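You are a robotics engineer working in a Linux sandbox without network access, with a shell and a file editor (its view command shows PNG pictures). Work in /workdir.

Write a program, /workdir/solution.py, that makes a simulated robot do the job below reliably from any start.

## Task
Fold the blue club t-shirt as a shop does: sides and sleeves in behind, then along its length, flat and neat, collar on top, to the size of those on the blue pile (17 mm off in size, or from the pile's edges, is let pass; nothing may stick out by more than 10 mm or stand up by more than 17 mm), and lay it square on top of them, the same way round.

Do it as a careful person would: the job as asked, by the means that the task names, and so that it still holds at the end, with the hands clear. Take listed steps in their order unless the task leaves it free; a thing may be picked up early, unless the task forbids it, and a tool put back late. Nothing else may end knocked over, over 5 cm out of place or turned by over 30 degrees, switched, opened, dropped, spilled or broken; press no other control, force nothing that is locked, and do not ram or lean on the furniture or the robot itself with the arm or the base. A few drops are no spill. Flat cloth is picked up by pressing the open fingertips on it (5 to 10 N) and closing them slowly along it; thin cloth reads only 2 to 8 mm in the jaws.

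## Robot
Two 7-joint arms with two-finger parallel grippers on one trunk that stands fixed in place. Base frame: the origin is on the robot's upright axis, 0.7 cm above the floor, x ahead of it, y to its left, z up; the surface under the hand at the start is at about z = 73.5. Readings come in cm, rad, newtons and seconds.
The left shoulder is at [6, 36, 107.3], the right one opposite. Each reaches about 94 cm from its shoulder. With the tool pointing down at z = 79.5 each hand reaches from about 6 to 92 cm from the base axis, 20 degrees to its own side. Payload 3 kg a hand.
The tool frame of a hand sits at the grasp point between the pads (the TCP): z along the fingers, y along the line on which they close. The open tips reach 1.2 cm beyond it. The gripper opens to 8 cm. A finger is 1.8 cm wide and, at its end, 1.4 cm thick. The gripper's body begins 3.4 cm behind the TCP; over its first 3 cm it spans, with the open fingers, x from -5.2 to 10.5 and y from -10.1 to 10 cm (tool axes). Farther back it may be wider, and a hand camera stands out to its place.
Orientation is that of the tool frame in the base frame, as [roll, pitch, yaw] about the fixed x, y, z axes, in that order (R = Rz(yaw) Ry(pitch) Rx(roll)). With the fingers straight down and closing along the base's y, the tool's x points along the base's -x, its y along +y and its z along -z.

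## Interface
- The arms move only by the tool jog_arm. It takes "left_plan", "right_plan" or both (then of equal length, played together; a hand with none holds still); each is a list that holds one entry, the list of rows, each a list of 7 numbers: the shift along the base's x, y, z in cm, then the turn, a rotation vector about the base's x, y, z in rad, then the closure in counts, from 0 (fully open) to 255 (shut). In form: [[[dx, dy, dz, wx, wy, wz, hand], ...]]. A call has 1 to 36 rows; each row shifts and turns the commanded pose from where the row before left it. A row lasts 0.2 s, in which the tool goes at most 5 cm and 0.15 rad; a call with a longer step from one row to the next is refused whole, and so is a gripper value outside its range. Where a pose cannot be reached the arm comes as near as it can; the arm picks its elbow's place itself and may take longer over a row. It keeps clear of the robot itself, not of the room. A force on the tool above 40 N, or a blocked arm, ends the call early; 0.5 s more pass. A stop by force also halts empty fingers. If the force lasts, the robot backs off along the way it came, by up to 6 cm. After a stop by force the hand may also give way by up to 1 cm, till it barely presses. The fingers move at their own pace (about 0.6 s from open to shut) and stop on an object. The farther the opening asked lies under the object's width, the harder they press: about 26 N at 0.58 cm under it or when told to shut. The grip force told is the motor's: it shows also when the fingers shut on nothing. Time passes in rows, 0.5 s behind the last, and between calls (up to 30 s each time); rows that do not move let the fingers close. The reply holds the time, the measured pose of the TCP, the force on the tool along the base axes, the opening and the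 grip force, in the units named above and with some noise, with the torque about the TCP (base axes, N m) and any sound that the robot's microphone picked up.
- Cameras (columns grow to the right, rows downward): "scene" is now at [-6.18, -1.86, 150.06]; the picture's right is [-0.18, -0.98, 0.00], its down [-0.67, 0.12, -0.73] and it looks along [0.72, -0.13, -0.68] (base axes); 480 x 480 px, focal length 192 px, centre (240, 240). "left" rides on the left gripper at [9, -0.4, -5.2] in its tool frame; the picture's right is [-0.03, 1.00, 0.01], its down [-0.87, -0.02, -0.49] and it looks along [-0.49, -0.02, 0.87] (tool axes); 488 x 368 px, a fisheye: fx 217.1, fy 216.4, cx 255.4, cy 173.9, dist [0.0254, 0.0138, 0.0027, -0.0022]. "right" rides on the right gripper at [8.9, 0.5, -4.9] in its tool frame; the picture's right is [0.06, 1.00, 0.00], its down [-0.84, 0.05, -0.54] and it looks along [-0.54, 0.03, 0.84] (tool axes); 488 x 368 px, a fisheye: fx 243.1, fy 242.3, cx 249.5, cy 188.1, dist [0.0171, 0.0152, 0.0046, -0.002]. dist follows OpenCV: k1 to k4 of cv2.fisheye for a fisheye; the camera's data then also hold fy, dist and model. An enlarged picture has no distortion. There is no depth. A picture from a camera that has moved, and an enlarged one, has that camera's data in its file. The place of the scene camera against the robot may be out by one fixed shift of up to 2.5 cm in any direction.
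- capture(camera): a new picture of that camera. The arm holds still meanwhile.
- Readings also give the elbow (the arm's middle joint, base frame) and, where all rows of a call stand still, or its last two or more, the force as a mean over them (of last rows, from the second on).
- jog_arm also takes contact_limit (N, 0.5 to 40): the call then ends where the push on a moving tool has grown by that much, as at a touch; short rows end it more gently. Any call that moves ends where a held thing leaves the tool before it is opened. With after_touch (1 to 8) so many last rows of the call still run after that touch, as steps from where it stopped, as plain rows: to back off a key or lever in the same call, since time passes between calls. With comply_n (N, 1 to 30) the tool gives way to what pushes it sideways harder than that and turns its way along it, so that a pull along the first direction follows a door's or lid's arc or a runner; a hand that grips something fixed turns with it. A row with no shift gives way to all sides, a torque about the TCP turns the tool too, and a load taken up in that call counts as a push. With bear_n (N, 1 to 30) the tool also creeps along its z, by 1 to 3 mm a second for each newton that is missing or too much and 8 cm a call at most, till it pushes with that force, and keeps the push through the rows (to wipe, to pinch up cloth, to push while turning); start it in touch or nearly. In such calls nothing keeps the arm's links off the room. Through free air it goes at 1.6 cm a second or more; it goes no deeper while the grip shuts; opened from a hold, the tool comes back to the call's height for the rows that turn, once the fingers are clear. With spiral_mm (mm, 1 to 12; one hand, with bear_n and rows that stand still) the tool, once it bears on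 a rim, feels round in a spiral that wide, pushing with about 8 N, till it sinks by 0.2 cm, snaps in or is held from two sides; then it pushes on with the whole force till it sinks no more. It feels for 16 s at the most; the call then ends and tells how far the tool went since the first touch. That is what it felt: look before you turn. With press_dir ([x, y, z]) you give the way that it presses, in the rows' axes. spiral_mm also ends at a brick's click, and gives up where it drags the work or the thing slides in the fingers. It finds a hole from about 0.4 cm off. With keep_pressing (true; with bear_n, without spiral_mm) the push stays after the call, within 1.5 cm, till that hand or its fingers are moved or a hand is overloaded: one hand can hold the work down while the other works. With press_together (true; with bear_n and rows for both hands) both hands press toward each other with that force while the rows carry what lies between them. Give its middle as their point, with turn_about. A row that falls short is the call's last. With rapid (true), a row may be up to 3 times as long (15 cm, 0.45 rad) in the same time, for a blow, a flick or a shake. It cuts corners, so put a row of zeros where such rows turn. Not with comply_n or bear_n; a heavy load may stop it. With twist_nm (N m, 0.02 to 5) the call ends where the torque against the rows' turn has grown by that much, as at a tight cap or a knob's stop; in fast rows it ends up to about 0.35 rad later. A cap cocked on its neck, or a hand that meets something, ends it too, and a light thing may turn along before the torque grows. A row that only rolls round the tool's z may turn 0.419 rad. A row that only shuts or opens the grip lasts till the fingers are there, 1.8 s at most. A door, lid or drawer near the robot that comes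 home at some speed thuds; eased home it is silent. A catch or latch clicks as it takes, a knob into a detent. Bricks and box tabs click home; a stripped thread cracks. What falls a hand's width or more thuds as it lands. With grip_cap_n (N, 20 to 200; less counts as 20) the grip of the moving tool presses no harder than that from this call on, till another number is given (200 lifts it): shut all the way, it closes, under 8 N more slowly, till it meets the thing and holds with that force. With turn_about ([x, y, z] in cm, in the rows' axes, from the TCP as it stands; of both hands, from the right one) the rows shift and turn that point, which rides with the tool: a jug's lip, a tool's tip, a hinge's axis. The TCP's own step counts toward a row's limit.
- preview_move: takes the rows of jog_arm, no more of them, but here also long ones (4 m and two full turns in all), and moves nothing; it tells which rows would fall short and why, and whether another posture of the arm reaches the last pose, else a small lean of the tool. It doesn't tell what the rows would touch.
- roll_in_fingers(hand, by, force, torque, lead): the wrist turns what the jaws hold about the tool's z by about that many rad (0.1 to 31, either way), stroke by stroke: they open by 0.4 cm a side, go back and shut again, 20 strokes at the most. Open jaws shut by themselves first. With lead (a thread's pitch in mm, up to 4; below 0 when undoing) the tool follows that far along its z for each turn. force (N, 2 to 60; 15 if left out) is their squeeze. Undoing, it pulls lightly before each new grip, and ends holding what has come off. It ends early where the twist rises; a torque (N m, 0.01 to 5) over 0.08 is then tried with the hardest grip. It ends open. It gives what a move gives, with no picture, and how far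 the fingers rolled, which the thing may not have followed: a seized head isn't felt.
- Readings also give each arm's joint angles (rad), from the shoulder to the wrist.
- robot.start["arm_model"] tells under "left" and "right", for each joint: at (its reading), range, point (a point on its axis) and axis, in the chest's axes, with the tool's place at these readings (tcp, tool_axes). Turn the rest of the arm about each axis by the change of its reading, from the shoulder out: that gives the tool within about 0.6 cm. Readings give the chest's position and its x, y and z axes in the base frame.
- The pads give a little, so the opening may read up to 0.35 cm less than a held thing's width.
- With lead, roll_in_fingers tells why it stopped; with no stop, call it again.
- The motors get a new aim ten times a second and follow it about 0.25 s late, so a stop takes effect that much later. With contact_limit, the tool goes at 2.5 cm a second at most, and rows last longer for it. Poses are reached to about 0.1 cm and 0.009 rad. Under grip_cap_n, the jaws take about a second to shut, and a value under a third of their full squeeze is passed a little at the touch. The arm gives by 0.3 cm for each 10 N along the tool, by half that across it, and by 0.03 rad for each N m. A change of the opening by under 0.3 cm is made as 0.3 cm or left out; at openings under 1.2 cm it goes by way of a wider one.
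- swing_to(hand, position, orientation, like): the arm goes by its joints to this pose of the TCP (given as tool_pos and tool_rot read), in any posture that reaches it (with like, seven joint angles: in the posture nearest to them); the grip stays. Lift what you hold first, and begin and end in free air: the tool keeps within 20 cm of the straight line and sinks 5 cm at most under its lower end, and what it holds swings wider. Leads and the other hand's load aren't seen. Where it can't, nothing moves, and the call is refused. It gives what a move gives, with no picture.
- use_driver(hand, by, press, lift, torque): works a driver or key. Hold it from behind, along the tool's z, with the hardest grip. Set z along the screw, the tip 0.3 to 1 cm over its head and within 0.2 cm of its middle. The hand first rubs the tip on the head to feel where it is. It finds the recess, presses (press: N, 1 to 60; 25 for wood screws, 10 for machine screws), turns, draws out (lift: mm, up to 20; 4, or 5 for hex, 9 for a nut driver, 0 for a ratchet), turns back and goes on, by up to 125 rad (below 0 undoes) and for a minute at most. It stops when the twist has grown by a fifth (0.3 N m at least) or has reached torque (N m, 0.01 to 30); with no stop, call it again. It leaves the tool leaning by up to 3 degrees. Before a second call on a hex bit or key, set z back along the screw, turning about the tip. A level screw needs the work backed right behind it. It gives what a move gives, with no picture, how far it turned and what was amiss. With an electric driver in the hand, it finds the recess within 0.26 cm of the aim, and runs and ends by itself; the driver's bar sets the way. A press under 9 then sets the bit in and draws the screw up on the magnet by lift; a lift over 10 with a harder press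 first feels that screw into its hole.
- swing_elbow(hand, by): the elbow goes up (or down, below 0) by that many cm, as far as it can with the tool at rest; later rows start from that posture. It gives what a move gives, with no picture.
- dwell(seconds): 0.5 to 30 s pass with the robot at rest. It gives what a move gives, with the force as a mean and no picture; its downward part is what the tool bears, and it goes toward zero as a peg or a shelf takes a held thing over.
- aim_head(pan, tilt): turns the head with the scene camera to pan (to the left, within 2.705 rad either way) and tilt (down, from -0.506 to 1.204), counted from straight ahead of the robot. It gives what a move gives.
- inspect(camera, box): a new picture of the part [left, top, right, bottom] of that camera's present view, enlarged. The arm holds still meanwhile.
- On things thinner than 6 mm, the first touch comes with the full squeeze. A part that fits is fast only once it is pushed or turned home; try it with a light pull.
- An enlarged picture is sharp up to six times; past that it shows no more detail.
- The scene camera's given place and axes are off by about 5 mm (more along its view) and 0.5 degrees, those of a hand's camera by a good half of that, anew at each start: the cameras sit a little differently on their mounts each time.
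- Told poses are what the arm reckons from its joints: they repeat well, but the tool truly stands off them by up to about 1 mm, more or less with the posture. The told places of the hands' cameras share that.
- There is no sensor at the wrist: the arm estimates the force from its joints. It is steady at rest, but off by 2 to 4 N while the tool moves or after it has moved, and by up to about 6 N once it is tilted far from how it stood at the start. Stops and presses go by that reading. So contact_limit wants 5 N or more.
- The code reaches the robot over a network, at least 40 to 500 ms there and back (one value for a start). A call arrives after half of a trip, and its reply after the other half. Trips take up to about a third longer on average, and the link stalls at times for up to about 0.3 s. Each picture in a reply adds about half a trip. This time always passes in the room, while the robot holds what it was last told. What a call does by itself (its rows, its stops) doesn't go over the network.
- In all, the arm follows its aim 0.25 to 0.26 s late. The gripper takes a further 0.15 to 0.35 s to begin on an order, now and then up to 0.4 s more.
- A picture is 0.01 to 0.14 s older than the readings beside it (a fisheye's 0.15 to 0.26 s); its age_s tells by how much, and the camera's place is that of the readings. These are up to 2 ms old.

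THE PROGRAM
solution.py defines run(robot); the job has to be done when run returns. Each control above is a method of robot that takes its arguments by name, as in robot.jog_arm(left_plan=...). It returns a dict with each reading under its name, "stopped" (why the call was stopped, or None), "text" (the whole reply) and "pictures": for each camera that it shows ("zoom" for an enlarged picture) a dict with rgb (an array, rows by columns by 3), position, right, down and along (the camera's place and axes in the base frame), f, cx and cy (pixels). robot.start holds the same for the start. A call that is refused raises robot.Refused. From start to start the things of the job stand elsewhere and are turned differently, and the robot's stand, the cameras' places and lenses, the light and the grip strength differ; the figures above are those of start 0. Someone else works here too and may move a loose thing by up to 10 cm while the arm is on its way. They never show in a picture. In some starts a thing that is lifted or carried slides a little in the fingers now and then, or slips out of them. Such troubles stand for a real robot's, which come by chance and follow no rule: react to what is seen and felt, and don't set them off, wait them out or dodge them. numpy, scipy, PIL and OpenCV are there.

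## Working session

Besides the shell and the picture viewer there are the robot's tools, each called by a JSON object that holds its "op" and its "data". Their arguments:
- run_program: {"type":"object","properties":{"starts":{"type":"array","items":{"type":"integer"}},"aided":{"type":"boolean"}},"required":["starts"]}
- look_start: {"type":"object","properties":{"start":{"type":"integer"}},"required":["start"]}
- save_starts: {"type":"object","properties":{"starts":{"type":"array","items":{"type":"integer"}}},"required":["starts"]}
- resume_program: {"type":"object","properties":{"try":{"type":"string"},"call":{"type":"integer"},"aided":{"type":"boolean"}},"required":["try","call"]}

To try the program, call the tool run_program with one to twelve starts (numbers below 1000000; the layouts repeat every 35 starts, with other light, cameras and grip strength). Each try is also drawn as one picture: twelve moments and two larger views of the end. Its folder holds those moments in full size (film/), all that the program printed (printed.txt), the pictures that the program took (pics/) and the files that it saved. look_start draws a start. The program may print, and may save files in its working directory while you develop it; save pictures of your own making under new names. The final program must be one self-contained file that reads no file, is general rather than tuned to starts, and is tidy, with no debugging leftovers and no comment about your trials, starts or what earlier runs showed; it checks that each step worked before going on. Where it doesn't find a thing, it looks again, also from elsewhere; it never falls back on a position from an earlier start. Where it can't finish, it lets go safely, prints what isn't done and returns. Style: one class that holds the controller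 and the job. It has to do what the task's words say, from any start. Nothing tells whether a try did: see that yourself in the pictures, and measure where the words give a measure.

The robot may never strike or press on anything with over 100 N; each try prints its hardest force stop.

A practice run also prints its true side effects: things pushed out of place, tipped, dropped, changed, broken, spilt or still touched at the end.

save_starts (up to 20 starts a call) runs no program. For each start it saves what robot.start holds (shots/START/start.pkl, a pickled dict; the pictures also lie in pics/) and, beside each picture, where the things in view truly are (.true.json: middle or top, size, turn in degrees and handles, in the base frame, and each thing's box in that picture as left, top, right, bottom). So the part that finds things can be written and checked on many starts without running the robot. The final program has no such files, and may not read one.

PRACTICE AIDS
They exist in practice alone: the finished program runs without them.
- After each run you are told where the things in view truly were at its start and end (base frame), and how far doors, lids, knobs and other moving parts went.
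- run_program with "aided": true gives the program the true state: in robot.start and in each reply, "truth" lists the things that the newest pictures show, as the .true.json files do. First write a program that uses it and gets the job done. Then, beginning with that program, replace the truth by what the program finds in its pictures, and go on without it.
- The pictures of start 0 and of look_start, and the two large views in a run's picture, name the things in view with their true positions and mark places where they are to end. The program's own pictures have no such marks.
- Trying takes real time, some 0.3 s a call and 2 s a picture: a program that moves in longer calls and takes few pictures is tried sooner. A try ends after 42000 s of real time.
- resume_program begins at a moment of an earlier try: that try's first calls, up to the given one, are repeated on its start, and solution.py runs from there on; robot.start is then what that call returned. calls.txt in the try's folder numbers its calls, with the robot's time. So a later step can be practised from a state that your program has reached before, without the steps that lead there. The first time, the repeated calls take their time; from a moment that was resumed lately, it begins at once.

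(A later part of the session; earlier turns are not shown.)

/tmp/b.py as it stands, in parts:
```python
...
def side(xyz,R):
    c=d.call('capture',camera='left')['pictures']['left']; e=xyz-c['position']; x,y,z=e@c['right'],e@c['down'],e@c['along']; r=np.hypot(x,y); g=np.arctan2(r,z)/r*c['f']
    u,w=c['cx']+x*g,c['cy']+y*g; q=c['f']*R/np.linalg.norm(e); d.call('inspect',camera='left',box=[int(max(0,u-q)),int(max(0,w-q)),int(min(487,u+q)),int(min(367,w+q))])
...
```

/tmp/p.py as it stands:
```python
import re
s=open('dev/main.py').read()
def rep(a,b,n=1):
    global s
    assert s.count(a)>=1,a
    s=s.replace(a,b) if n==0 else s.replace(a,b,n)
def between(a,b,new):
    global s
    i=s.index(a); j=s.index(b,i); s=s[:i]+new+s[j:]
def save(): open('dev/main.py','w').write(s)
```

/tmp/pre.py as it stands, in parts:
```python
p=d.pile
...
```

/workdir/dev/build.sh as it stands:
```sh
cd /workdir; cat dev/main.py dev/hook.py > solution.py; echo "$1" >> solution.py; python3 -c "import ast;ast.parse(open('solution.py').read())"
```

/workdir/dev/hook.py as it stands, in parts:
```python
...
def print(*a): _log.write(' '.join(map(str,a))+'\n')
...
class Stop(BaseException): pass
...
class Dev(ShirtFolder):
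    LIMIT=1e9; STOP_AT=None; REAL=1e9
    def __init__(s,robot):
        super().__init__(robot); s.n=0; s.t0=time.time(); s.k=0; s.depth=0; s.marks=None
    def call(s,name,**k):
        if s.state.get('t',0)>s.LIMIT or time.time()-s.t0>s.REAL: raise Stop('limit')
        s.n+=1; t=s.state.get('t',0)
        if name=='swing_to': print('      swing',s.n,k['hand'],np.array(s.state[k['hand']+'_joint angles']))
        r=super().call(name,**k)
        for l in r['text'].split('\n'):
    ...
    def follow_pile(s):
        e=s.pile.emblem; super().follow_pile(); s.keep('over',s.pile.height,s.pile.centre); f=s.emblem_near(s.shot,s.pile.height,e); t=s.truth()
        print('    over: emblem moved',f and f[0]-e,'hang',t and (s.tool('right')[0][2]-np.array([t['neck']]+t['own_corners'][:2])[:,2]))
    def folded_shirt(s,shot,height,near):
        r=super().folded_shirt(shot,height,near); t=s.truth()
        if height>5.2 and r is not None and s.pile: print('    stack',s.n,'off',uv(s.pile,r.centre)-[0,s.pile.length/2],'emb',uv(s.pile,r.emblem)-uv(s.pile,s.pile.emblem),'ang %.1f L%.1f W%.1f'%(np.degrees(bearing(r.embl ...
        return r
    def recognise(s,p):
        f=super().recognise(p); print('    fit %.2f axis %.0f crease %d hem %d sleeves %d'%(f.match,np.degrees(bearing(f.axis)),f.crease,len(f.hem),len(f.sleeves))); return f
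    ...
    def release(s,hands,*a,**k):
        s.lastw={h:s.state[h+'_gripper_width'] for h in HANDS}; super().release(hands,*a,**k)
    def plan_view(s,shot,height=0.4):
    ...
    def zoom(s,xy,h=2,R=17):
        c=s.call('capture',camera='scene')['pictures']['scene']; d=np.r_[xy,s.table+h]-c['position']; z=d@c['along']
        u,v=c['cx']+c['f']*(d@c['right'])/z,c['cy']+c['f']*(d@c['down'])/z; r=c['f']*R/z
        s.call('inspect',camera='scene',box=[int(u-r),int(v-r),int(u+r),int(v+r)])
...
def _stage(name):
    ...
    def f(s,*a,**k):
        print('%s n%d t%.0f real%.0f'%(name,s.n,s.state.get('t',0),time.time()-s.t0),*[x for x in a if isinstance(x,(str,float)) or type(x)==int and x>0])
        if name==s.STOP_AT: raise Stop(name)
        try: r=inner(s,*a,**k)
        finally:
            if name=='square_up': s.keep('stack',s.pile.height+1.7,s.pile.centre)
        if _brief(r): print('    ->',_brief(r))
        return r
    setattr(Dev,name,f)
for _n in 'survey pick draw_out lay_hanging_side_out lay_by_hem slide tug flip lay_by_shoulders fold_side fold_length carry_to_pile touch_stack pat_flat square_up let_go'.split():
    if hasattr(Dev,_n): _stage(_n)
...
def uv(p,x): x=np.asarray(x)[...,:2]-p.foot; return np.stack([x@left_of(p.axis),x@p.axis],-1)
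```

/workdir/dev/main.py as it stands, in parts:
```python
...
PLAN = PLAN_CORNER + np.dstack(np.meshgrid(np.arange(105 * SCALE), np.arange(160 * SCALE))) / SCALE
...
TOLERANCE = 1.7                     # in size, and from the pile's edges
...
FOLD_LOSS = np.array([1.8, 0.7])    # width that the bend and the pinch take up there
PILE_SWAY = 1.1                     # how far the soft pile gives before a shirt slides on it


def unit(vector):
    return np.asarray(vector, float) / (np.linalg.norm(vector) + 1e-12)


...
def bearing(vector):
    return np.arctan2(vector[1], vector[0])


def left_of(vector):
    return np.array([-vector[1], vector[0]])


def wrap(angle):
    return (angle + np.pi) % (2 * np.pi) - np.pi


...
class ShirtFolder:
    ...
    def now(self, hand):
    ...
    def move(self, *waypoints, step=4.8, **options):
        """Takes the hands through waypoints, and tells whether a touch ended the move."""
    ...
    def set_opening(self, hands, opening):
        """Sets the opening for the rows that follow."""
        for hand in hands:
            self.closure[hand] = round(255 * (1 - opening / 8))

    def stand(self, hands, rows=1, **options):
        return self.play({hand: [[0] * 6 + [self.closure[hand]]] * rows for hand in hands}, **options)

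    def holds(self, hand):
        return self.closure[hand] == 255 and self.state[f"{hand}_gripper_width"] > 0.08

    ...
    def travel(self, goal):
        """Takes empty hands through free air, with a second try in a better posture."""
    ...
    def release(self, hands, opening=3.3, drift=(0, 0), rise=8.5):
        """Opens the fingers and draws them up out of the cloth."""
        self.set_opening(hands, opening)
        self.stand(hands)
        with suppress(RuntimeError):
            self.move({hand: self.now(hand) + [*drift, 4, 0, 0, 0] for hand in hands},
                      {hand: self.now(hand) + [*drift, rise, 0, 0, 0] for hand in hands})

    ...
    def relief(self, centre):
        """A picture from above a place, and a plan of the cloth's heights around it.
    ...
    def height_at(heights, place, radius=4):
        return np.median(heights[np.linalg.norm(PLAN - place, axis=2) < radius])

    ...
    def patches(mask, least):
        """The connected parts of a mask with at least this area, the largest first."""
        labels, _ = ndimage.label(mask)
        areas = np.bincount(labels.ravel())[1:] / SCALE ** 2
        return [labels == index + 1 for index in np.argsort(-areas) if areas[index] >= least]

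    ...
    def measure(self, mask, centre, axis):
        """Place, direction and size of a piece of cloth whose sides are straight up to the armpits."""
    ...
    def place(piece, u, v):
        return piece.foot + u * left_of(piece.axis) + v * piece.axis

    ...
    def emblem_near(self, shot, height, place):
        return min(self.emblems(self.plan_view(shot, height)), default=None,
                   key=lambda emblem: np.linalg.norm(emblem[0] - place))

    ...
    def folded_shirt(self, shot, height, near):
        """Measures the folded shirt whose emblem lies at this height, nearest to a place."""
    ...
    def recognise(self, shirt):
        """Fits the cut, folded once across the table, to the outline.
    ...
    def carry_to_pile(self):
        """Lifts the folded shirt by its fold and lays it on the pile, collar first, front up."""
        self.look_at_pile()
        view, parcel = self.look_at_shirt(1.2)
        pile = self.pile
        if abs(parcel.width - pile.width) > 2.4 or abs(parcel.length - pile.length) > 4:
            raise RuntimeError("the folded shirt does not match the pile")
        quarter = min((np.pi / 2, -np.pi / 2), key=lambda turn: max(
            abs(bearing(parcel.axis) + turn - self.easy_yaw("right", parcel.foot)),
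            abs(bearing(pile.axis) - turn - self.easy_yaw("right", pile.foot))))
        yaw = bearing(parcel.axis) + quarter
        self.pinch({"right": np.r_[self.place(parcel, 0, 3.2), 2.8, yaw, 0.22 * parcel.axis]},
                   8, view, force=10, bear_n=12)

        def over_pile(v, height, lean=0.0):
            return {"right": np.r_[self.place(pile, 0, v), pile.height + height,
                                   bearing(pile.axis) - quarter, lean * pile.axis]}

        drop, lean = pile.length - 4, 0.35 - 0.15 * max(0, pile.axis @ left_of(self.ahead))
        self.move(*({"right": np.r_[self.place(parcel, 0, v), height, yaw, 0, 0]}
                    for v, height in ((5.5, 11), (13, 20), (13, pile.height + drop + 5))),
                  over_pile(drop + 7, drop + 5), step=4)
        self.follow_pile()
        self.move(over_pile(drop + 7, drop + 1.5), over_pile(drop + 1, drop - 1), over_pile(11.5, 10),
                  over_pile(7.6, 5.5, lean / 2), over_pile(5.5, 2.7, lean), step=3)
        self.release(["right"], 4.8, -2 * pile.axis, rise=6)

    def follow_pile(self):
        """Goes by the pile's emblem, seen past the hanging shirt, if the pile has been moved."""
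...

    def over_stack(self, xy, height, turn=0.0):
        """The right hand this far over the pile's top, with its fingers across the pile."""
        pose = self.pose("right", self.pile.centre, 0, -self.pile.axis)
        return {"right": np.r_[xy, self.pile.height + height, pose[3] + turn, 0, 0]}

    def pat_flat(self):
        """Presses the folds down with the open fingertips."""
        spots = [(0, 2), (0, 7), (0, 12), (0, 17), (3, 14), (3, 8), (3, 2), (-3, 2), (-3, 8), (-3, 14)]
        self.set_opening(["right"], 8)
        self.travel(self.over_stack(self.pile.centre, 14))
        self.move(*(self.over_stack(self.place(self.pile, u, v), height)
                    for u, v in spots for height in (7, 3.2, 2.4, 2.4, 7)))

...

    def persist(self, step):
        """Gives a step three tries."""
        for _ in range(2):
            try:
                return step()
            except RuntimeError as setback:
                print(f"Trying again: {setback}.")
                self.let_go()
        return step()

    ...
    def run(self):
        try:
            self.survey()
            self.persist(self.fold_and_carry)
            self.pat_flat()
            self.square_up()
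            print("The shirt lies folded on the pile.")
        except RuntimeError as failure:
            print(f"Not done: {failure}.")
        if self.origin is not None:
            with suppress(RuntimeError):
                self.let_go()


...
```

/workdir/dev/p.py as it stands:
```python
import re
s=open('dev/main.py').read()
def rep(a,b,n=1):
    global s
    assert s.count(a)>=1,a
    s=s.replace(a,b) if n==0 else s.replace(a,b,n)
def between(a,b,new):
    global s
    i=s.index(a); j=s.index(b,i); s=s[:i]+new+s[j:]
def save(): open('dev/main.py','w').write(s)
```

View /tmp/m.png

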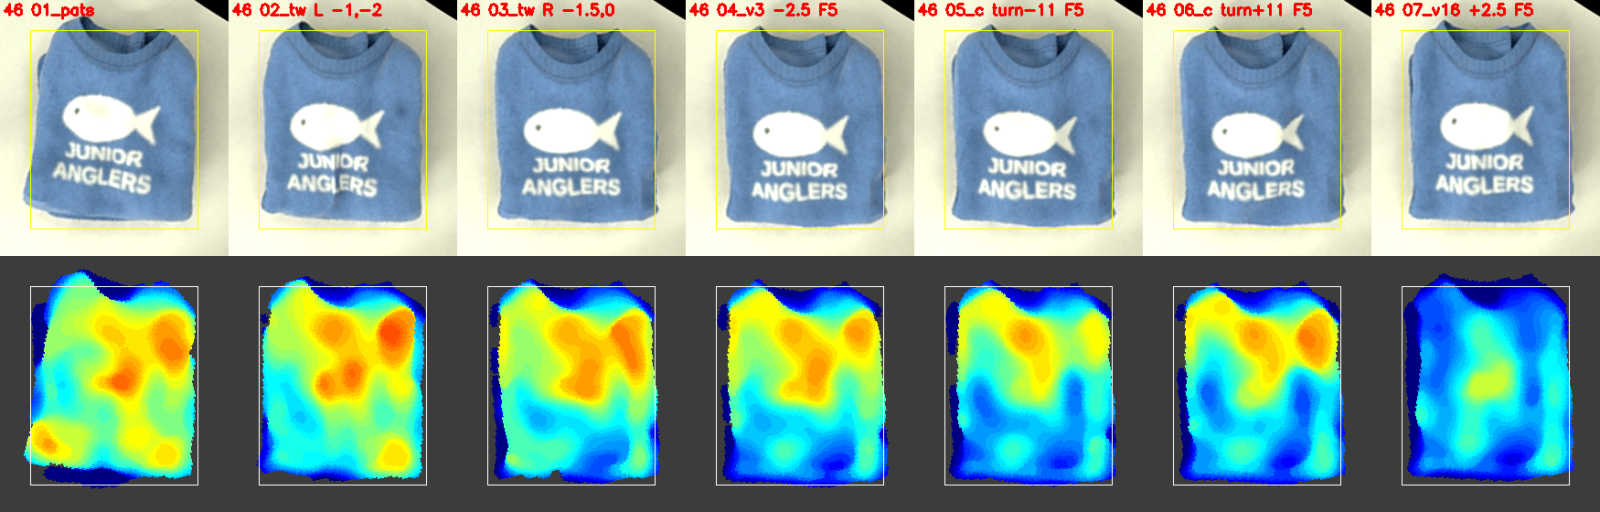

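```bash
cd /workdir; cat > /tmp/pa.py <<'E'
exec(open('dev/p.py').read())
rep('''PILE_SWAY = 1.1                     # how far the soft pile gives before a shirt slides on it
''','''SLACK = 0.9                         # how far pinched cloth gives before the folded shirt follows
FRICTION_RADIUS = 7.5               # of the folded shirt: the arm on which friction resists a turn
''')
rep('''over_pile(11.5, 10),
                  over_pile(7.6, 5.5, lean / 2), over_pile(5.5, 2.7, lean), step=3)''','''over_pile(10.9, 9.8),
                  over_pile(7, 5.3, lean / 2), over_pile(4.9, 2.5, lean), step=3)''')
rep("self.move(over_pile(drop + 7, drop + 1.5), over_pile(drop + 1, drop - 1),","self.move(over_pile(drop + 6.4, drop + 1.3), over_pile(drop + 0.4, drop - 1.2),")
between('''    def over_stack(''','''    def persist(''','''    def over_stack(self, xy, height):
        """The right hand this far over the pile's top, with its fingers across the pile."""
        pose = self.pose("right", self.pile.centre, 0, -self.pile.axis)
        return {"right": np.r_[xy, self.pile.height + height, pose[3], 0, 0]}

    def pat(self, spots, opening):
        """Presses the folds down lightly with the fingertips."""
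        self.set_opening(["right"], opening)
        self.travel(self.over_stack(self.pile.centre, 14))
        self.move(*(self.over_stack(spot, height) for spot in spots for height in (7, 3.5, 2.7, 2.7, 7)))

    def tweak(self, stack, shift, turn):
        """Draws the shirt over the pile by a small pinch, as far off its middle as the turn needs."""
        way, distance, radius = unit(shift), np.linalg.norm(shift), 0.36 * stack.width
        arm = np.clip(FRICTION_RADIUS ** 2 * turn / (distance + 1e-3), -radius, radius)
        offset = np.sqrt(radius ** 2 - arm ** 2) * way - arm * left_of(way)
        pull = shift + turn * left_of(offset)
        start = stack.centre + offset
        end = start + pull + SLACK * unit(pull)
        self.set_opening(["right"], 2.5)
        self.travel(self.over_stack(start, 14))
        for height in (2, 1.5):
            self.move(self.over_stack(start, height + 1), self.over_stack(start, height))
            self.set_opening(["right"], 0)
            self.stand(["right"])
            if self.holds("right"):
                with suppress(RuntimeError):
                    self.move(self.over_stack(start, 3.8), self.over_stack(end, 3.8),
                              self.over_stack(end, 3), step=0.7)
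                break
            self.set_opening(["right"], 4)
        self.release(["right"], 5, rise=6)

    def look_at_stack(self):
        """Measures the shirt on the pile by its height: its outline, its skew and its highest point."""
        pile = self.pile
        shot, heights = self.relief(pile.centre)
        emblem = self.emblem_near(shot, self.height_at(heights, pile.centre), pile.centre)
        stack = self.measure(ndimage.binary_fill_holes(heights > pile.height + 0.1), pile.centre, pile.axis)
        if emblem is None or min(stack.length, stack.width) < 12:
            raise RuntimeError("the shirt does not lie folded and front up on the pile")
        stack.skew = wrap(bearing(stack.axis + emblem[1]) - bearing(pile.axis + pile.emblem_axis))
        stack.peak = PLAN[self.patches(heights > heights.max() - 0.05, 0)[0]].mean(axis=0)
        stack.bulge = heights.max() - np.median(heights[stack.mask])
        return stack

    def square_up(self):
        """Pats and tweaks the shirt till it lies flat and square on the pile, and checks that it does."""
        pile = self.pile
        spots = [(0, 17), (0, 12), (0, 7), (0, 2), (3, 2), (3, 8), (3, 15), (-3, 15), (-3, 8), (-3, 2)]
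        self.pat([self.place(pile, u, v) for u, v in spots], 8)
        stack = self.look_at_stack()
        for attempt in range(10):
            if attempt < 6 and (np.linalg.norm(pile.centre - stack.centre) > 0.5 or abs(stack.skew) > 0.045):
                self.tweak(stack, pile.centre - stack.centre, -stack.skew)
            elif stack.bulge > 1.1:
                self.pat([stack.peak], 1.5)
            else:
                break
            stack = self.look_at_stack()
        excess = np.array([stack.length - pile.length, stack.width - pile.width])
        offsets = np.array([pile.axis, left_of(pile.axis)]) @ (stack.centre - pile.centre)
        edges = np.abs(offsets) + np.abs(excess) / 2 + abs(stack.skew) * np.array([stack.width, stack.length]) / 2
        if max(*np.abs(excess), *edges, stack.bulge) > TOLERANCE:
            raise RuntimeError("the shirt does not lie flat and square on the pile")

''')
rep("            self.pat_flat()\n","")
save()
s=open('dev/hook.py').read()
between("    def folded_shirt(s,","    def recognise(s,",'''    def look_at_stack(s):
        r=super().look_at_stack(); p=s.pile
        print('    stack',s.n,'off',uv(p,r.centre)-[0,p.length/2],'skew %.1f (side %.1f) L%.1f W%.1f bulge %.1f at'%(np.degrees(r.skew),np.degrees(bearing(r.axis)-bearing(p.axis)),r.length,r.width,r.bulge),uv(p,r.peak))
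        return r
''')
rep("touch_stack pat_flat square_up","tweak square_up")
rep("        if name==s.STOP_AT: raise Stop(name)\n","        if name==s.STOP_AT: raise Stop(name)\n        if name=='square_up' and s.EXTRA: s.tag='laid'; s.relief(s.pile.centre); s.tag=''\n")
rep("LIMIT=1e9;","EXTRA=False; LIMIT=1e9;")
rep("e=s.pile.emblem; super().follow_pile();","e=s.pile.emblem; s.EXTRA and s.zoom(s.now('right')[:2],18); super().follow_pile();")
rep("        s.lastw={h","        if s.pile and len(hands)==1 and np.linalg.norm(s.now('right')[:2]-s.pile.centre)<11 and s.closure['right']==255: print('    rel',uv(s.pile,s.now('right')),'w',s.state['right_gripper_width'])\n        s.lastw={h")
open('dev/hook.py','w').write(s)
E
python3 /tmp/pa.py; cat dev/build.sh dev/brief.py; sh dev/build.sh "Dev.REAL=3600; Dev.EXTRA=True"; python3 -c "import solution"; python3 -m pyflakes dev/main.py 2>/dev/null
```

```text
cd /workdir; cat dev/main.py dev/hook.py > solution.py; echo "$1" >> solution.py; python3 -c "import ast;ast.parse(open('solution.py').read())"
# compact one-paragraph logs of the last (or given) batch
import sys,glob,re
n=sys.argv[1] if len(sys.argv)>1 else sorted(glob.glob('runs/*'))[-1][5:8]
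ab=dict(survey='',pick='P',draw_out='D',lay_hanging_side_out='Ly',lay_by_hem='HEM',lay_by_shoulders='SH',slide='s',flip='FLIP',fold_side='FS',fold_length='FL',carry_to_pile='C',touch_stack='',pat_flat='pat',square_up='SQ',let_go='go')
for r in sorted(glob.glob('runs/%s_*'%n),key=lambda r:int(r.split('start')[1])):
    o=[]
    for l in open(r+'/log.txt'):
        w=l.split()
        if not w: continue
        if w[0] in ab: o.append(ab[w[0]]+('' if w[0]=='pat_flat' else ('' if w[-1].startswith('real') else 'L') if w[0]=='slide' else ''))
        elif w[0]=='look':
            L=float(re.search(r' L(\S+)',l)[1]); W=float(re.search(r' W(\S+)',l)[1]); m=re.search(r'flat/sl (\d) 0(\S{3})\S* 0(\S{3})',l)
            if L>33 and W>27 and m: o.append('(%s %s%s)'%m.groups())
        elif w[0]=='pinch' and o and o[-1]=='C': o.append(w[-3])
        elif w[0]=='stack': o.append('{'+re.sub(r' emb \[.*?\]','',' '.join(w[3:]))+'}')
        elif w[0]=='swing': o.append('sw'+w[2][0])
        elif w[0]=='>' and 'changed by as much' not in l: o.append('>%s:%s'%(w[1],' '.join(w[3:])[:130]))
        elif w[0]=='!': o.append('!wall'+w[4])
        elif w[0] in('Spreading','Trying','Not','The','STOP') or 'Error' in w[0]: o.append('<'+l.strip().split(': ')[-1]+'>')
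        elif w[0] in('end','NARROWER'): o.append(' '.join(w[1:]))
    print(r.split('start')[1]+':',' '.join(x for x in o if x))
```

```bash
cd /workdir && sed -i "s/slide='s',/slide='s',tug='TUG',tweak='tw',/" dev/brief.py && python3 - <<'E'
s=open('/workdir/dev/brief.py').read()
s=s.replace("o.append('(%s %s%s)'%m.groups())","o.append('(%s %s%s %.0f)'%(*m.groups(),L))")
s=s.replace('''o.append('{'+re.sub(r' emb \\[.*?\\]','',' '.join(w[3:]))+'}')''','''o.append('{'+re.sub(r' \\(side.*?\\)| at.*|kew|ulge','',' '.join(w[3:]))+'}')''')
s=s.replace("        elif w[0]=='swing': o.append('sw'+w[2][0])\n","        elif w[0]=='table': o.append(re.search(r' h\\S+',l)[0])\n")
open('/workdir/dev/brief.py','w').write(s)
E
```

```text
(no output)
```

{"op": "run_program", "data": {"starts": [37,40,45,61,57,36,39,43,55,65,68,60], "aided": true}}

```text
start 37: the program ran to its end; ended at 410 s after 197 calls; force stops 0; side effects: club tee is still touched; picture: runs/046_start37/film.png
truly, at the start (base frame, cm): blue club t-shirt middle [74.8, -7.4, 75.8], its own corners (two of the hem, then the upper outer ends) [[76.5, -8.2, 73.3], [73.5, -2.3, 73.3], [71.5, 1.5, 73.7], [80.9, -15.2, 73.3]], the middle of its top edge [75.5, 4.0, 73.3], 24% lying open; pink leader spool middle [64.7, 36.6, 75.1], turned -119.0 degrees; blue washer tub middle [50.0, 39.2, 75.2], turned -37.0 degrees; red spare spool middle [58.8, 41.6, 75.1], turned -89.0 degrees; green cleaner bottle middle [74.5, 39.9, 77.8], turned -65.0 degrees; orange bearing carton middle [43.1, 41.8, 75.3], turned -74.0 degrees; purple wax stick middle [56.4, 48.9, 76.0], turned -42.0 degrees; folded club t-shirt middle [83.6, -38.5, 76.2]; folded club t-shirt middle [82.9, -38.9, 74.2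]; yellow grease jar middle [49.7, 49.8, 75.2], turned -79.0 degrees; amber oil dropper middle [61.8, 52.2, 77.4], turned -55.0 degrees; white swab tube middle [68.3, 53.6, 76.8], turned -78.0 degrees
truly, at the end (base frame, cm): blue club t-shirt middle [81.7, -37.3, 77.6], its own corners (two of the hem, then the upper outer ends) [[95.1, -35.0, 77.7], [90.4, -40.4, 78.9], [85.5, -33.6, 78.3], [82.8, -39.9, 76.9]], the middle of its top edge [90.7, -42.3, 79.0], 25% lying open; folded club t-shirt middle [83.4, -38.5, 75.7]; folded club t-shirt middle [82.8, -38.9, 74.0]; pink leader spool middle [64.7, 36.6, 75.1], turned -119.0 degrees; red spare spool middle [58.8, 41.6, 75.1], turned -89.0 degrees; blue washer tub middle [50.0, 39.2, 75.2], turned -37.0 degrees; purple wax stick middle [56.4, 48.9, 76.0], turned -42.0 degrees; green cleaner bottle middle [74.5, 39.9, 77.8], turned -65.0 degrees; amber oil dropper middle [61.8, 52.2, 77.4], turned -55.0 degrees; orange bearing carton middle [43.1, 41.8, 75.3], turned -74.0 degrees; yellow grease jar middle [49.7, 49.8, 75.2], turned -79.0 degrees; white swab tube middle [68.3, 53.6, 76.8], turned -78.0 degrees

start 40: the program ran to its end; ended at 557 s after 274 calls; force stops 0; side effects: club tee is still touched; picture: runs/046_start40/film.png
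truly, at the start (base frame, cm): blue club t-shirt middle [68.2, 0.5, 77.0], its own corners (two of the hem, then the upper outer ends) [[69.6, -0.8, 74.5], [68.8, 5.8, 74.5], [68.2, 10.0, 74.9], [71.3, -8.8, 74.5]], the middle of its top edge [72.8, 11.1, 74.5], 24% lying open; folded club t-shirt middle [68.6, -34.6, 77.4]; folded club t-shirt middle [67.9, -34.9, 75.4]; blue washer tub middle [58.9, 45.2, 76.4], turned -71.0 degrees
truly, at the end (base frame, cm): blue club t-shirt middle [68.6, 4.2, 75.7], its own corners (two of the hem, then the upper outer ends) [[79.5, 1.4, 76.7], [77.7, 6.9, 78.5], [69.4, 0.7, 75.7], [71.6, 4.6, 75.5]], the middle of its top edge [78.4, 3.6, 74.6], 25% lying open; folded club t-shirt middle [68.6, -34.6, 77.4]; folded club t-shirt middle [67.9, -34.9, 75.4]; blue washer tub middle [58.9, 45.2, 76.4], turned -71.0 degrees; red spare spool middle [64.5, 48.3, 76.3], turned -97.0 degrees; green cleaner bottle middle [82.6, 54.1, 79.0], turned -127.0 degrees

start 45: the program ran to its end; ended at 393 s after 175 calls; force stops 0; side effects: club tee is still touched; picture: runs/046_start45/film.png
truly, at the start (base frame, cm): blue club t-shirt middle [64.6, -7.0, 76.8], its own corners (two of the hem, then the upper outer ends) [[66.5, -6.6, 74.3], [60.6, -3.5, 74.3], [56.8, -1.6, 74.7], [74.1, -9.8, 74.3]], the middle of its top edge [58.5, 2.8, 74.4], 24% lying open; blue washer tub middle [42.0, 30.0, 76.2], turned -51.0 degrees; pink leader spool middle [49.2, 35.0, 76.1], turned -59.0 degrees; green cleaner bottle middle [62.2, 38.6, 78.8], turned -67.0 degrees; red spare spool middle [41.5, 36.8, 76.1], turned -55.0 degrees; folded club t-shirt middle [68.4, -42.3, 77.2]; folded club t-shirt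 middle [67.9, -42.9, 75.2]; purple wax stick middle [47.4, 44.6, 77.0], turned -89.0 degrees; amber oil dropper middle [58.8, 48.9, 78.4], turned -94.0 degrees; yellow grease jar middle [41.7, 47.4, 76.2], turned -101.0 degrees; orange bearing carton middle [34.0, 45.0, 76.3], turned -39.0 degrees; white swab tube middle [67.1, 49.8, 77.8], turned -119.0 degrees
truly, at the end (base frame, cm): blue club t-shirt middle [59.4, -19.2, 80.4], its own corners (two of the hem, then the upper outer ends) [[54.8, -17.9, 75.3], [59.7, -4.3, 74.5], [55.6, -2.4, 74.7], [62.6, -34.6, 95.3]], the middle of its top edge [54.4, -24.1, 76.8], 27% lying open; folded club t-shirt middle [68.4, -42.3, 77.2]; folded club t-shirt middle [67.9, -42.9, 75.2]; blue washer tub middle [42.0, 30.0, 76.2], turned -51.0 degrees; pink leader spool middle [49.2, 35.0, 76.1], turned -59.0 degrees; green cleaner bottle middle [62.2, 38.6, 78.8], turned -67.0 degrees; red spare spool middle [41.5, 36.8, 76.1], turned -55.0 degrees; purple wax stick middle [47.4, 44.6, 77.0], turned -89.0 degrees

start 61: the program ran to its end; ended at 344 s after 176 calls; force stops 0; side effects: none; picture: runs/046_start61/film.png
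truly, at the start (base frame, cm): blue club t-shirt middle [56.1, -16.8, 76.6], its own corners (two of the hem, then the upper outer ends) [[57.3, -18.2, 74.2], [57.2, -11.6, 74.2], [57.1, -7.3, 74.6], [58.2, -26.4, 74.1]], the middle of its top edge [61.7, -6.8, 74.2], 24% lying open; folded club t-shirt middle [46.3, -44.2, 77.0]; folded club t-shirt middle [45.6, -44.8, 75.0]; pink leader spool middle [70.9, 27.8, 76.0], turned -60.0 degrees; white swab tube middle [72.7, 34.9, 77.7], turned -123.0 degrees; green cleaner bottle middle [80.2, 33.6, 78.7], turned -117.0 degrees; amber oil dropper middle [69.6, 39.1, 78.3], turned -124.0 degrees; red spare spool middle [58.8, 40.0, 76.0], turned -50.0 degrees; purple wax stick middle [64.8, 43.3, 76.9], turned -139.0 degrees; blue washer tub middle [46.4, 36.2, 76.1], turned -122.0 degrees; orange bearing carton middle [51.6, 41.9, 76.2], turned -58.0 degrees; yellow grease jar middle [59.5, 46.5, 76.1], turned -115.0 degrees
truly, at the end (base frame, cm): blue club t-shirt middle [44.2, -43.3, 78.8], its own corners (two of the hem, then the upper outer ends) [[51.9, -39.3, 78.8], [54.0, -46.5, 78.9], [47.3, -40.9, 78.8], [45.4, -45.7, 78.8]], the middle of its top edge [56.4, -46.0, 79.1], 26% lying open; folded club t-shirt middle [46.1, -44.2, 76.7]; folded club t-shirt middle [45.6, -44.7, 74.9]; red spare spool middle [58.8, 40.0, 76.0], turned -50.0 degrees; white swab tube middle [72.7, 34.9, 77.7], turned -123.0 degrees; amber oil dropper middle [69.6, 39.1, 78.3], turned -124.0 degrees; blue washer tub middle [46.4, 36.2, 76.1], turned -122.0 degrees; pink leader spool middle [70.9, 27.8, 76.0], turned -60.0 degrees; orange bearing carton middle [51.6, 41.9, 76.2], turned -58.0 degrees; purple wax stick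 middle [64.8, 43.3, 76.9], turned -139.0 degrees; yellow grease jar middle [59.5, 46.5, 76.1], turned -115.0 degrees; green cleaner bottle middle [80.2, 33.6, 78.7], turned -117.0 degrees
solution.py:1122: RuntimeWarning: invalid value encountered in sqrt
  offset = np.sqrt(radius ** 2 - arm ** 2) * way - arm * left_of(way)

start 57: the program ran to its end; ended at 359 s after 175 calls; force stops 0; side effects: none; picture: runs/046_start57/film.png
truly, at the start (base frame, cm): blue club t-shirt middle [47.2, 22.2, 77.7], its own corners (two of the hem, then the upper outer ends) [[49.1, 22.1, 75.2], [44.2, 26.6, 75.2], [41.0, 29.3, 75.6], [55.7, 17.2, 75.2]], the middle of its top edge [43.7, 33.1, 75.3], 24% lying open; green cleaner bottle middle [50.0, 64.1, 79.7], turned -95.0 degrees; pink leader spool middle [41.0, 64.4, 77.0], turned -78.0 degrees; red spare spool middle [31.7, 65.1, 77.0], turned -105.0 degrees; amber oil dropper middle [44.2, 71.3, 79.3], turned -88.0 degrees; folded club t-shirt middle [56.3, -26.1, 78.1]; blue washer tub middle [22.9, 61.7, 77.1], turned -44.0 degrees; purple wax stick middle [36.5, 73.1, 77.9], turned -51.0 degrees; folded club t-shirt middle [55.9, -26.8, 76.1]; yellow grease jar middle [29.6, 74.3, 77.1], turned -45.0 degrees; white swab tube middle [43.9, 79.0, 78.7], turned -63.0 degrees
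truly, at the end (base frame, cm): blue club t-shirt middle [54.8, -26.3, 79.5], its own corners (two of the hem, then the upper outer ends) [[65.7, -20.4, 80.0], [65.2, -26.7, 79.7], [56.8, -22.8, 79.7], [56.4, -28.2, 79.7]], the middle of its top edge [65.3, -22.8, 80.2], 27% lying open; folded club t-shirt middle [56.0, -26.2, 77.6]; folded club t-shirt middle [55.8, -26.8, 75.9]; green cleaner bottle middle [50.0, 64.1, 79.7], turned -95.0 degrees; pink leader spool middle [41.0, 64.4, 77.0], turned -78.0 degrees; amber oil dropper middle [44.2, 71.3, 79.3], turned -88.0 degrees; purple wax stick middle [36.5, 73.1, 77.9], turned -51.0 degrees; white swab tube middle [43.9, 79.0, 78.7], turned -63.0 degrees
solution.py:1122: RuntimeWarning: invalid value encountered in sqrt
  offset = np.sqrt(radius ** 2 - arm ** 2) * way - arm * left_of(way)

start 36: the program ran to its end; ended at 480 s after 217 calls; force stops 0; side effects: club tee is still touched; picture: runs/046_start36/film.png
truly, at the start (base frame, cm): blue club t-shirt middle [63.2, -6.4, 77.7], its own corners (two of the hem, then the upper outer ends) [[64.7, -7.5, 75.3], [62.8, -1.1, 75.3], [61.6, 2.9, 75.7], [67.8, -15.1, 75.2]], the middle of its top edge [65.9, 4.7, 75.3], 24% lying open; red spare spool middle [58.7, 40.7, 77.0], turned -98.0 degrees; folded club t-shirt middle [47.5, -40.4, 78.1]; pink leader spool middle [66.8, 40.9, 77.0], turned -50.0 degrees; folded club t-shirt middle [46.7, -40.7, 76.1]; blue washer tub middle [52.2, 46.8, 77.1], turned -73.0 degrees; amber oil dropper middle [68.1, 48.4, 79.3], turned -86.0 degrees; yellow grease jar middle [56.0, 51.8, 77.1], turned -139.0 degrees; green cleaner bottle middle [75.9, 47.2, 79.7], turned -130.0 degrees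; purple wax stick middle [63.0, 54.4, 77.9], turned -60.0 degrees; orange bearing carton middle [50.2, 56.8, 77.2], turned -80.0 degrees
truly, at the end (base frame, cm): blue club t-shirt middle [46.3, -38.7, 79.9], its own corners (two of the hem, then the upper outer ends) [[54.2, -40.9, 79.5], [54.0, -43.9, 79.6], [47.4, -33.7, 80.3], [47.6, -38.4, 79.9]], the middle of its top edge [57.0, -42.6, 79.3], 25% lying open; folded club t-shirt middle [47.4, -40.3, 77.9]; folded club t-shirt middle [46.7, -40.7, 76.0]; red spare spool middle [58.7, 40.7, 77.0], turned -98.0 degrees; pink leader spool middle [66.8, 40.9, 77.0], turned -50.0 degrees; blue washer tub middle [52.2, 46.8, 77.1], turned -73.0 degrees; amber oil dropper middle [68.1, 48.4, 79.3], turned -86.0 degrees; yellow grease jar middle [56.0, 51.8, 77.1], turned -139.0 degrees; purple wax stick middle [63.0, 54.4, 77.9], turned -60.0 degrees; green cleaner bottle middle [75.9, 47.2, 79.7], turned -130.0 degrees; orange bearing carton middle [50.2, 56.8, 77.2], turned -80.0 degrees; white swab tube middle [80.6, 53.7, 78.7], turned -40.0 degrees

start 39: the program ran to its end; ended at 393 s after 177 calls; force stops 0; side effects: club tee is still touched; picture: runs/046_start39/film.png
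truly, at the start (base frame, cm): blue club t-shirt middle [53.7, 3.8, 77.6], its own corners (two of the hem, then the upper outer ends) [[55.5, 3.3, 75.2], [51.5, 8.6, 75.2], [48.8, 11.9, 75.6], [61.1, -2.7, 75.1]], the middle of its top edge [52.2, 15.2, 75.2], 24% lying open; folded club t-shirt middle [59.4, -28.2, 78.0]; folded club t-shirt middle [59.5, -29.0, 76.0]; pink leader spool middle [50.8, 48.3, 76.9], turned -78.0 degrees; red spare spool middle [33.3, 44.7, 76.9], turned -30.0 degrees; green cleaner bottle middle [61.2, 53.1, 79.6], turned -105.0 degrees; white swab tube middle [53.3, 55.8, 78.6], turned -132.0 degrees
truly, at the end (base frame, cm): blue club t-shirt middle [57.2, -30.0, 79.8], its own corners (two of the hem, then the upper outer ends) [[57.3, -18.6, 79.2], [65.8, -22.6, 79.3], [55.1, -28.3, 79.6], [62.0, -32.2, 79.9]], the middle of its top edge [64.8, -21.2, 79.5], 25% lying open; folded club t-shirt middle [59.3, -28.2, 77.6]; folded club t-shirt middle [59.4, -29.0, 75.9]; green cleaner bottle middle [61.2, 53.1, 79.6], turned -105.0 degrees; white swab tube middle [53.3, 55.8, 78.6], turned -132.0 degrees; pink leader spool middle [50.8, 48.3, 76.9], turned -78.0 degrees; amber oil dropper middle [50.2, 61.6, 79.3], turned -117.0 degrees; purple wax stick middle [42.4, 56.9, 77.8], turned -128.0 degrees; red spare spool middle [33.3, 44.7, 76.9], turned -30.0 degrees; yellow grease jar middle [36.4, 60.1, 77.0], turned -85.0 degrees

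start 43: the program ran to its end; ended at 539 s after 265 calls; force stops 0; side effects: club tee is still touched; picture: runs/046_start43/film.png
truly, at the start (base frame, cm): blue club t-shirt middle [67.6, 1.5, 77.2], its own corners (two of the hem, then the upper outer ends) [[69.2, 0.5, 74.7], [67.3, 6.8, 74.8], [66.0, 10.9, 75.2], [72.3, -7.2, 74.7]], the middle of its top edge [70.3, 12.7, 74.8], 24% lying open; folded club t-shirt middle [66.7, -35.7, 77.6]; folded club t-shirt middle [66.5, -36.5, 75.6]; blue washer tub middle [51.6, 39.2, 76.6], turned -142.0 degrees; red spare spool middle [58.3, 44.2, 76.5], turned -134.0 degrees; pink leader spool middle [72.9, 41.0, 76.5], turned -106.0 degrees; orange bearing carton middle [50.5, 48.9, 76.7], turned -54.0 degrees; green cleaner bottle middle [82.7, 40.4, 79.2], turned -44.0 degrees; yellow grease jar middle [58.4, 50.7, 76.6], turned -78.0 degrees
truly, at the end (base frame, cm): blue club t-shirt middle [70.3, 5.3, 75.1], its own corners (two of the hem, then the upper outer ends) [[47.0, -9.3, 75.3], [48.2, 21.4, 74.8], [78.9, 24.2, 74.8], [78.5, -10.7, 74.8]], the middle of its top edge [89.6, 4.9, 74.8], 90% lying open; green cleaner bottle middle [82.7, 40.4, 79.2], turned -44.0 degrees; pink leader spool middle [72.9, 41.0, 76.5], turned -106.0 degrees; folded club t-shirt middle [66.7, -35.7, 77.6]; folded club t-shirt middle [66.5, -36.5, 75.6]; red spare spool middle [58.3, 44.2, 76.5], turned -134.0 degrees; purple wax stick middle [66.0, 52.2, 77.4], turned -149.0 degrees; amber oil dropper middle [73.2, 55.8, 78.8], turned -122.0 degrees; blue washer tub middle [51.6, 39.2, 76.6], turned -142.0 degrees; yellow grease jar middle [58.4, 50.7, 76.6], turned -78.0 degrees

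start 55: the program ran to its end; ended at 457 s after 219 calls; force stops 1, the hardest at 44 N; side effects: club tee is still touched; picture: runs/046_start55/film.png
truly, at the start (base frame, cm): blue club t-shirt middle [49.6, -3.4, 76.8], its own corners (two of the hem, then the upper outer ends) [[51.5, -3.9, 74.3], [47.6, 1.5, 74.3], [45.2, 5.0, 74.7], [56.8, -10.2, 74.3]], the middle of its top edge [48.7, 8.1, 74.3], 24% lying open; folded club t-shirt middle [54.5, -38.9, 77.2]; folded club t-shirt middle [54.4, -39.7, 75.2]; pink leader spool middle [59.1, 42.8, 76.1], turned -134.0 degrees; green cleaner bottle middle [70.2, 47.3, 78.8], turned -68.0 degrees; red spare spool middle [54.9, 50.1, 76.1], turned -126.0 degrees; amber oil dropper middle [59.6, 54.1, 78.4], turned -92.0 degrees
truly, at the end (base frame, cm): blue club t-shirt middle [53.2, -40.3, 78.6], its own corners (two of the hem, then the upper outer ends) [[61.6, -33.1, 79.1], [62.6, -35.8, 78.6], [51.7, -35.7, 78.0], [57.0, -43.9, 79.0]], the middle of its top edge [61.8, -34.6, 80.2], 24% lying open; folded club t-shirt middle [54.4, -39.0, 76.7]; folded club t-shirt middle [54.4, -39.8, 75.0]; pink leader spool middle [59.1, 42.8, 76.1], turned -134.0 degrees; green cleaner bottle middle [70.2, 47.3, 78.8], turned -68.0 degrees; red spare spool middle [54.9, 50.1, 76.1], turned -126.0 degrees; amber oil dropper middle [59.6, 54.1, 78.4], turned -92.0 degrees; purple wax stick middle [53.6, 56.2, 77.0], turned -119.0 degrees; white swab tube middle [70.9, 56.8, 77.8], turned -76.0 degrees; yellow grease jar middle [48.0, 56.2, 76.2], turned -64.0 degrees; blue washer tub middle [36.9, 49.4, 76.2], turned -146.0 degrees; orange bearing carton middle [37.2, 56.6, 76.3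], turned -80.0 degrees

start 65: the program ran to its end; ended at 392 s after 163 calls; force stops 0; side effects: none; picture: runs/046_start65/film.png
truly, at the start (base frame, cm): blue club t-shirt middle [71.4, -7.8, 76.4], its own corners (two of the hem, then the upper outer ends) [[73.0, -8.8, 73.9], [71.0, -2.5, 73.9], [69.6, 1.5, 74.3], [76.3, -16.4, 73.9]], the middle of its top edge [73.9, 3.4, 74.0], 24% lying open; folded club t-shirt middle [71.2, -39.5, 76.8]; folded club t-shirt middle [70.7, -40.1, 74.8]; blue washer tub middle [54.4, 41.1, 75.8], turned -115.0 degrees; red spare spool middle [63.0, 41.4, 75.7], turned -86.0 degrees; pink leader spool middle [73.9, 39.3, 75.7], turned -64.0 degrees
truly, at the end (base frame, cm): blue club t-shirt middle [70.2, -39.7, 78.3], its own corners (two of the hem, then the upper outer ends) [[80.7, -36.4, 78.4], [81.0, -42.3, 78.4], [70.7, -36.8, 77.9], [73.8, -43.7, 78.6]], the middle of its top edge [81.5, -39.9, 78.4], 27% lying open; blue washer tub middle [54.4, 41.1, 75.8], turned -115.0 degrees; red spare spool middle [63.0, 41.4, 75.7], turned -86.0 degrees; folded club t-shirt middle [71.0, -39.5, 76.4]; orange bearing carton middle [54.0, 50.5, 75.9], turned -97.0 degrees; folded club t-shirt middle [70.7, -40.1, 74.7]; pink leader spool middle [73.9, 39.3, 75.7], turned -64.0 degrees; purple wax stick middle [68.7, 51.0, 76.6], turned -122.0 degrees; yellow grease jar middle [62.0, 56.0, 75.8], turned -66.0 degrees; amber oil dropper middle [72.3, 55.3, 78.0], turned -136.0 degrees; green cleaner bottle middle [84.1, 38.5, 78.4], turned -49.0 degrees; white swab tube middle [81.8, 47.9, 77.4], turned -144.0 degrees

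start 68: the program ran to its end; ended at 414 s after 210 calls; force stops 0; side effects: club tee is still touched; picture: runs/046_start68/film.png
truly, at the start (base frame, cm): blue club t-shirt middle [57.6, 6.7, 76.5], its own corners (two of the hem, then the upper outer ends) [[59.4, 6.0, 74.1], [56.3, 11.8, 74.1], [54.2, 15.5, 74.5], [63.9, -0.9, 74.0]], the middle of its top edge [58.1, 18.2, 74.1], 24% lying open; folded club t-shirt middle [53.3, -40.9, 76.9]; folded club t-shirt middle [53.0, -41.7, 74.9]; pink leader spool middle [48.8, 43.1, 75.8], turned -71.0 degrees; blue washer tub middle [34.3, 41.6, 75.9], turned -99.0 degrees; red spare spool middle [40.2, 44.3, 75.8], turned -41.0 degrees; purple wax stick middle [41.6, 54.1, 76.7], turned -65.0 degrees; green cleaner bottle middle [54.4, 54.7, 78.5], turned -36.0 degrees; orange bearing carton middle [29.1, 51.1, 76.0], turned -75.0 degrees; amber oil dropper middle [47.5, 58.6, 78.2], turned -112.0 degrees; yellow grease jar middle [35.4, 57.2, 75.9], turned -66.0 degrees; white swab tube middle [59.0, 59.1, 77.5], turned -92.0 degrees
truly, at the end (base frame, cm): blue club t-shirt middle [51.2, -41.3, 78.6], its own corners (two of the hem, then the upper outer ends) [[61.7, -35.4, 78.8], [59.7, -40.0, 78.0], [52.1, -36.4, 78.6], [54.6, -45.3, 79.0]], the middle of its top edge [62.0, -37.8, 78.3], 26% lying open; folded club t-shirt middle [53.2, -40.9, 76.5]; folded club t-shirt middle [53.0, -41.7, 74.8]; pink leader spool middle [48.8, 43.1, 75.8], turned -71.0 degrees; green cleaner bottle middle [54.4, 54.7, 78.5], turned -36.0 degrees; red spare spool middle [40.2, 44.3, 75.8], turned -41.0 degrees; amber oil dropper middle [47.5, 58.6, 78.2], turned -112.0 degrees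; purple wax stick middle [41.6, 54.1, 76.7], turned -65.0 degrees; blue washer tub middle [34.3, 41.6, 75.9], turned -99.0 degrees; yellow grease jar middle [35.4, 57.2, 75.9], turned -66.0 degrees

start 60: the program ran to its end; ended at 516 s after 211 calls; force stops 0; side effects: club tee is still touched; picture: runs/046_start60/film.png
truly, at the start (base frame, cm): blue club t-shirt middle [68.4, 0.4, 76.0], its own corners (two of the hem, then the upper outer ends) [[70.3, 0.1, 73.6], [66.0, 5.2, 73.6], [63.2, 8.3, 74.0], [76.1, -5.7, 73.5]], the middle of its top edge [66.4, 11.7, 73.6], 24% lying open; folded club t-shirt middle [71.6, -34.6, 76.4]; folded club t-shirt middle [70.8, -34.6, 74.4]; blue washer tub middle [54.4, 49.3, 75.5], turned -115.0 degrees; red spare spool middle [65.5, 48.4, 75.4], turned -66.0 degrees; pink leader spool middle [74.0, 47.0, 75.4], turned -38.0 degrees
truly, at the end (base frame, cm): blue club t-shirt middle [71.4, -33.2, 77.7], its own corners (two of the hem, then the upper outer ends) [[81.2, -37.0, 78.6], [73.5, -42.4, 77.5], [72.7, -33.0, 78.0], [78.1, -33.5, 78.0]], the middle of its top edge [77.5, -41.8, 77.6], 25% lying open; folded club t-shirt middle [71.6, -34.4, 75.9]; folded club t-shirt middle [70.8, -34.6, 74.3]; blue washer tub middle [54.4, 49.3, 75.5], turned -115.0 degrees; red spare spool middle [65.5, 48.4, 75.4], turned -66.0 degrees; pink leader spool middle [74.0, 47.0, 75.4], turned -38.0 degrees; purple wax stick middle [67.0, 60.7, 76.3], turned -48.0 degrees; orange bearing carton middle [51.9, 60.7, 75.6], turned -120.0 degrees; yellow grease jar middle [58.1, 64.0, 75.5], turned -87.0 degrees; amber oil dropper middle [74.7, 62.2, 77.7], turned -116.0 degrees; green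 cleaner bottle middle [85.7, 55.0, 78.1], turned -56.0 degrees; white swab tube middle [85.0, 61.1, 77.1], turned -73.0 degrees
```

```bash
cd /workdir; python3 dev/brief.py
```

```text
36: >9:the right forearm leant on something, up to 38 N !wall10 >10:the right forearm leant on something, up to 38 N  h3.80 P D Ly HEM (1 .71.65 44) sL (1 .71.78 43) s (1 .81.77 43) sL (1 .76.79 42) s (1 .81.77 43) FS FS >99:right hand would fall short: row 19, 20 (row 19: the arm would meet the other arm; short by 10.9 cm and 0.14 rad) FL C w0.72 SQ {[0.7 0.8] s -5.6 L23.0 W17.8 b 1.9} tw {[0.7 0.6] s -0.8 L22.6 W17.7 b 1.7} tw {[0.6 0.5] s -2.8 L22.7 W17.6 b 1.7} tw {[0.6 0.4] s -2.4 L22.4 W17.7 b 1.7} tw {[0.6 0.4] s -2.3 L22.4 W17.6 b 1.7} tw <STOP limit> n215 t480 real3738
37:  h3.00 P D Ly HEM (0 .81.75 35) SH (1 .67.66 43) sL (1 .67.81 42) s (1 .81.81 42) TUG (1 .80.79 43) FS FS FL C w1.14 SQ {[ 0.9 -0.3] s 0.2 L22.4 W17.8 b 1.1} tw {[0. 0.1] s 1.3 L21.3 W18.0 b 1.5} {[0.1 1.1] s 0.3 L19.3 W17.9 b 1.1} tw {[ 0.6 -0.1] s -0.0 L20.9 W16.9 b 1.3} tw <STOP limit> n195 t410 real3655
39:  h3.10 P D Ly HEM (1 .80.75 41) sL (1 .70.82 41) s (1 .83.82 40) TUG (1 .80.80 41) TUG (1 .80.80 41) FS FS FL C w1.10 SQ {[-0.9 -1.7] s -1.0 L21.1 W18.6 b 1.4} tw {[-0.8 -1.4] s -2.9 L21.3 W18.2 b 1.1} tw <STOP limit> n175 t392 real3685
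40:  h3.90 P D Ly HEM (0 .81.77 34) SH (1 .61.62 44) sL (1 .63.80 41) s (1 .78.80 41) TUG (1 .75.76 44) sL (1 .73.80 42) s (1 .82.80 41) SH (1 .64.65 44) sL (1 .66.80 41) s (1 .81.79 41) TUG (1 .77.76 44) sL (1 .78.79 42) s (1 .81.79 41) SH (1 .64.64 44) sL (1 .66.80 42) s (1 .81.78 41) TUG (1 .78.76 43) sL (1 .79.80 42) s (1 .81.77 41) sL (1 .80.81 41) s (1 .81.79 41) FS FS FL <STOP limit> n272 t557 real3613
43:  h3.50 P D Ly HEM (0 .71.68 40) SH (1 .67.65 43) sL (1 .67.79 42) s (1 .83.79 41) TUG (1 .77.75 44) sL (1 .70.79 42) s (1 .83.80 40) SH (1 .63.68 43) sL (1 .64.80 42) s (1 .79.80 41) TUG (1 .75.76 44) sL (1 .69.79 42) s (1 .83.81 40) SH (1 .68.60 44) sL (1 .68.80 42) s (1 .82.78 41) TUG (1 .76.75 44) sL (1 .71.79 42) s (1 .83.79 40) SH (1 .64.62 43) sL (0 .69.79 40) s (1 .83.77 40) TUG (0 .75.73 44) SH <STOP limit> n263 t538 real3606
45:  h3.10 P D Ly P D Ly P D Ly P D Ly P D Ly HEM (1 .68.67 43) sL (0 .65.78 40) s (1 .82.73 41) sL (0 .78.78 36) Ly P D <STOP limit> n173 t392 real3616
55:  h3.00 P D Ly HEM (0 .75.65 42) SH (1 .73.62 43) s (1 .80.65 42) sL (1 .79.79 42) s (1 .81.72 42) sL (1 .81.81 41) s (1 .84.83 40) TUG (1 .78.78 43) FS FS FL C >165:stopped in row 1 (right hand): the force on the tool passed its limit at 44 N (the readings are from after the stop); the commande SQ {[-0.9 -1. ] s -2.2 L22.3 W18.5 b 0.8} tw {[-0.3 -0.4] s -2.9 L21.6 W17.2 b 2.8} tw {[-0.4 -0.5] s 1.0 L21.9 W17.2 b 2.3} tw <STOP limit> n217 t456 real3609
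57:  h2.20 P D Ly HEM (1 .70.69 44) sL (1 .70.80 42) s (1 .80.77 43) sL (1 .81.80 42) s (1 .81.77 43) FS FS FL <the pinch caught no cloth.> go FL C w0.84 SQ {[ 0.1 -0.2] s -3.0 L22.0 W18.6 b 0.7} tw <cannot convert float NaN to integer> n173 t357 real2482
60:  h2.90 P D Ly HEM (0 .76.73 37) SH (1 .62.61 43) sL (1 .66.76 41) s (1 .73.73 41) sL (1 .71.76 42) s (1 .80.74 41) sL (1 .76.76 42) s (1 .80.73 41) TUG (1 .76.71 44) FS FS FL C w0.86 SQ {[0.9 0.3] s -1.4 L22.4 W17.7 b 5.8} tw {[0.2 0.4] s -2.8 L21.6 W17.2 b 1.0} tw <STOP limit> n209 t515 real3652
61:  h3.30 P D Ly HEM (1 .79.68 43) sL (1 .71.81 42) s (1 .82.80 42) TUG (1 .79.78 44) FS FS FL C w0.87 SQ {[0.1 0. ] s -1.2 L24.0 W18.1 b 1.2} {[-0.9 1.5] s 9.1 L22.7 W16.7 b 0.9} tw {[0.5 0.3] s -5.9 L22.3 W17.5 b 1.3} tw <cannot convert float NaN to integer> n174 t342 real2517
65:  h2.70 P D Ly HEM (0 .80.78 35) SH (1 .71.66 43) sL (1 .74.81 42) s (1 .80.80 42) TUG (1 .78.79 43) FS FS FL C w1.12 SQ {[-0.3 0.1] s -2.2 L21.8 W18.0 b 0.8} <The shirt lies folded on the pile.> go n161 t391 real3023
68:  h3.50 P D Ly HEM (0 .79.66 42) SH (1 .64.64 44) s (1 .73.67 43) sL (1 .69.79 43) s (1 .81.79 43) TUG (1 .78.77 44) sL (1 .80.79 43) s (1 .81.79 43) FS FS FL C w0.94 SQ {[ 0. -0.8] s -4.7 L21.9 W18.0 b 0.6} tw {[ 0. -0.6] s 2.3 L22.4 W17.2 b 0.7} tw <STOP limit> n208 t413 real3635
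```

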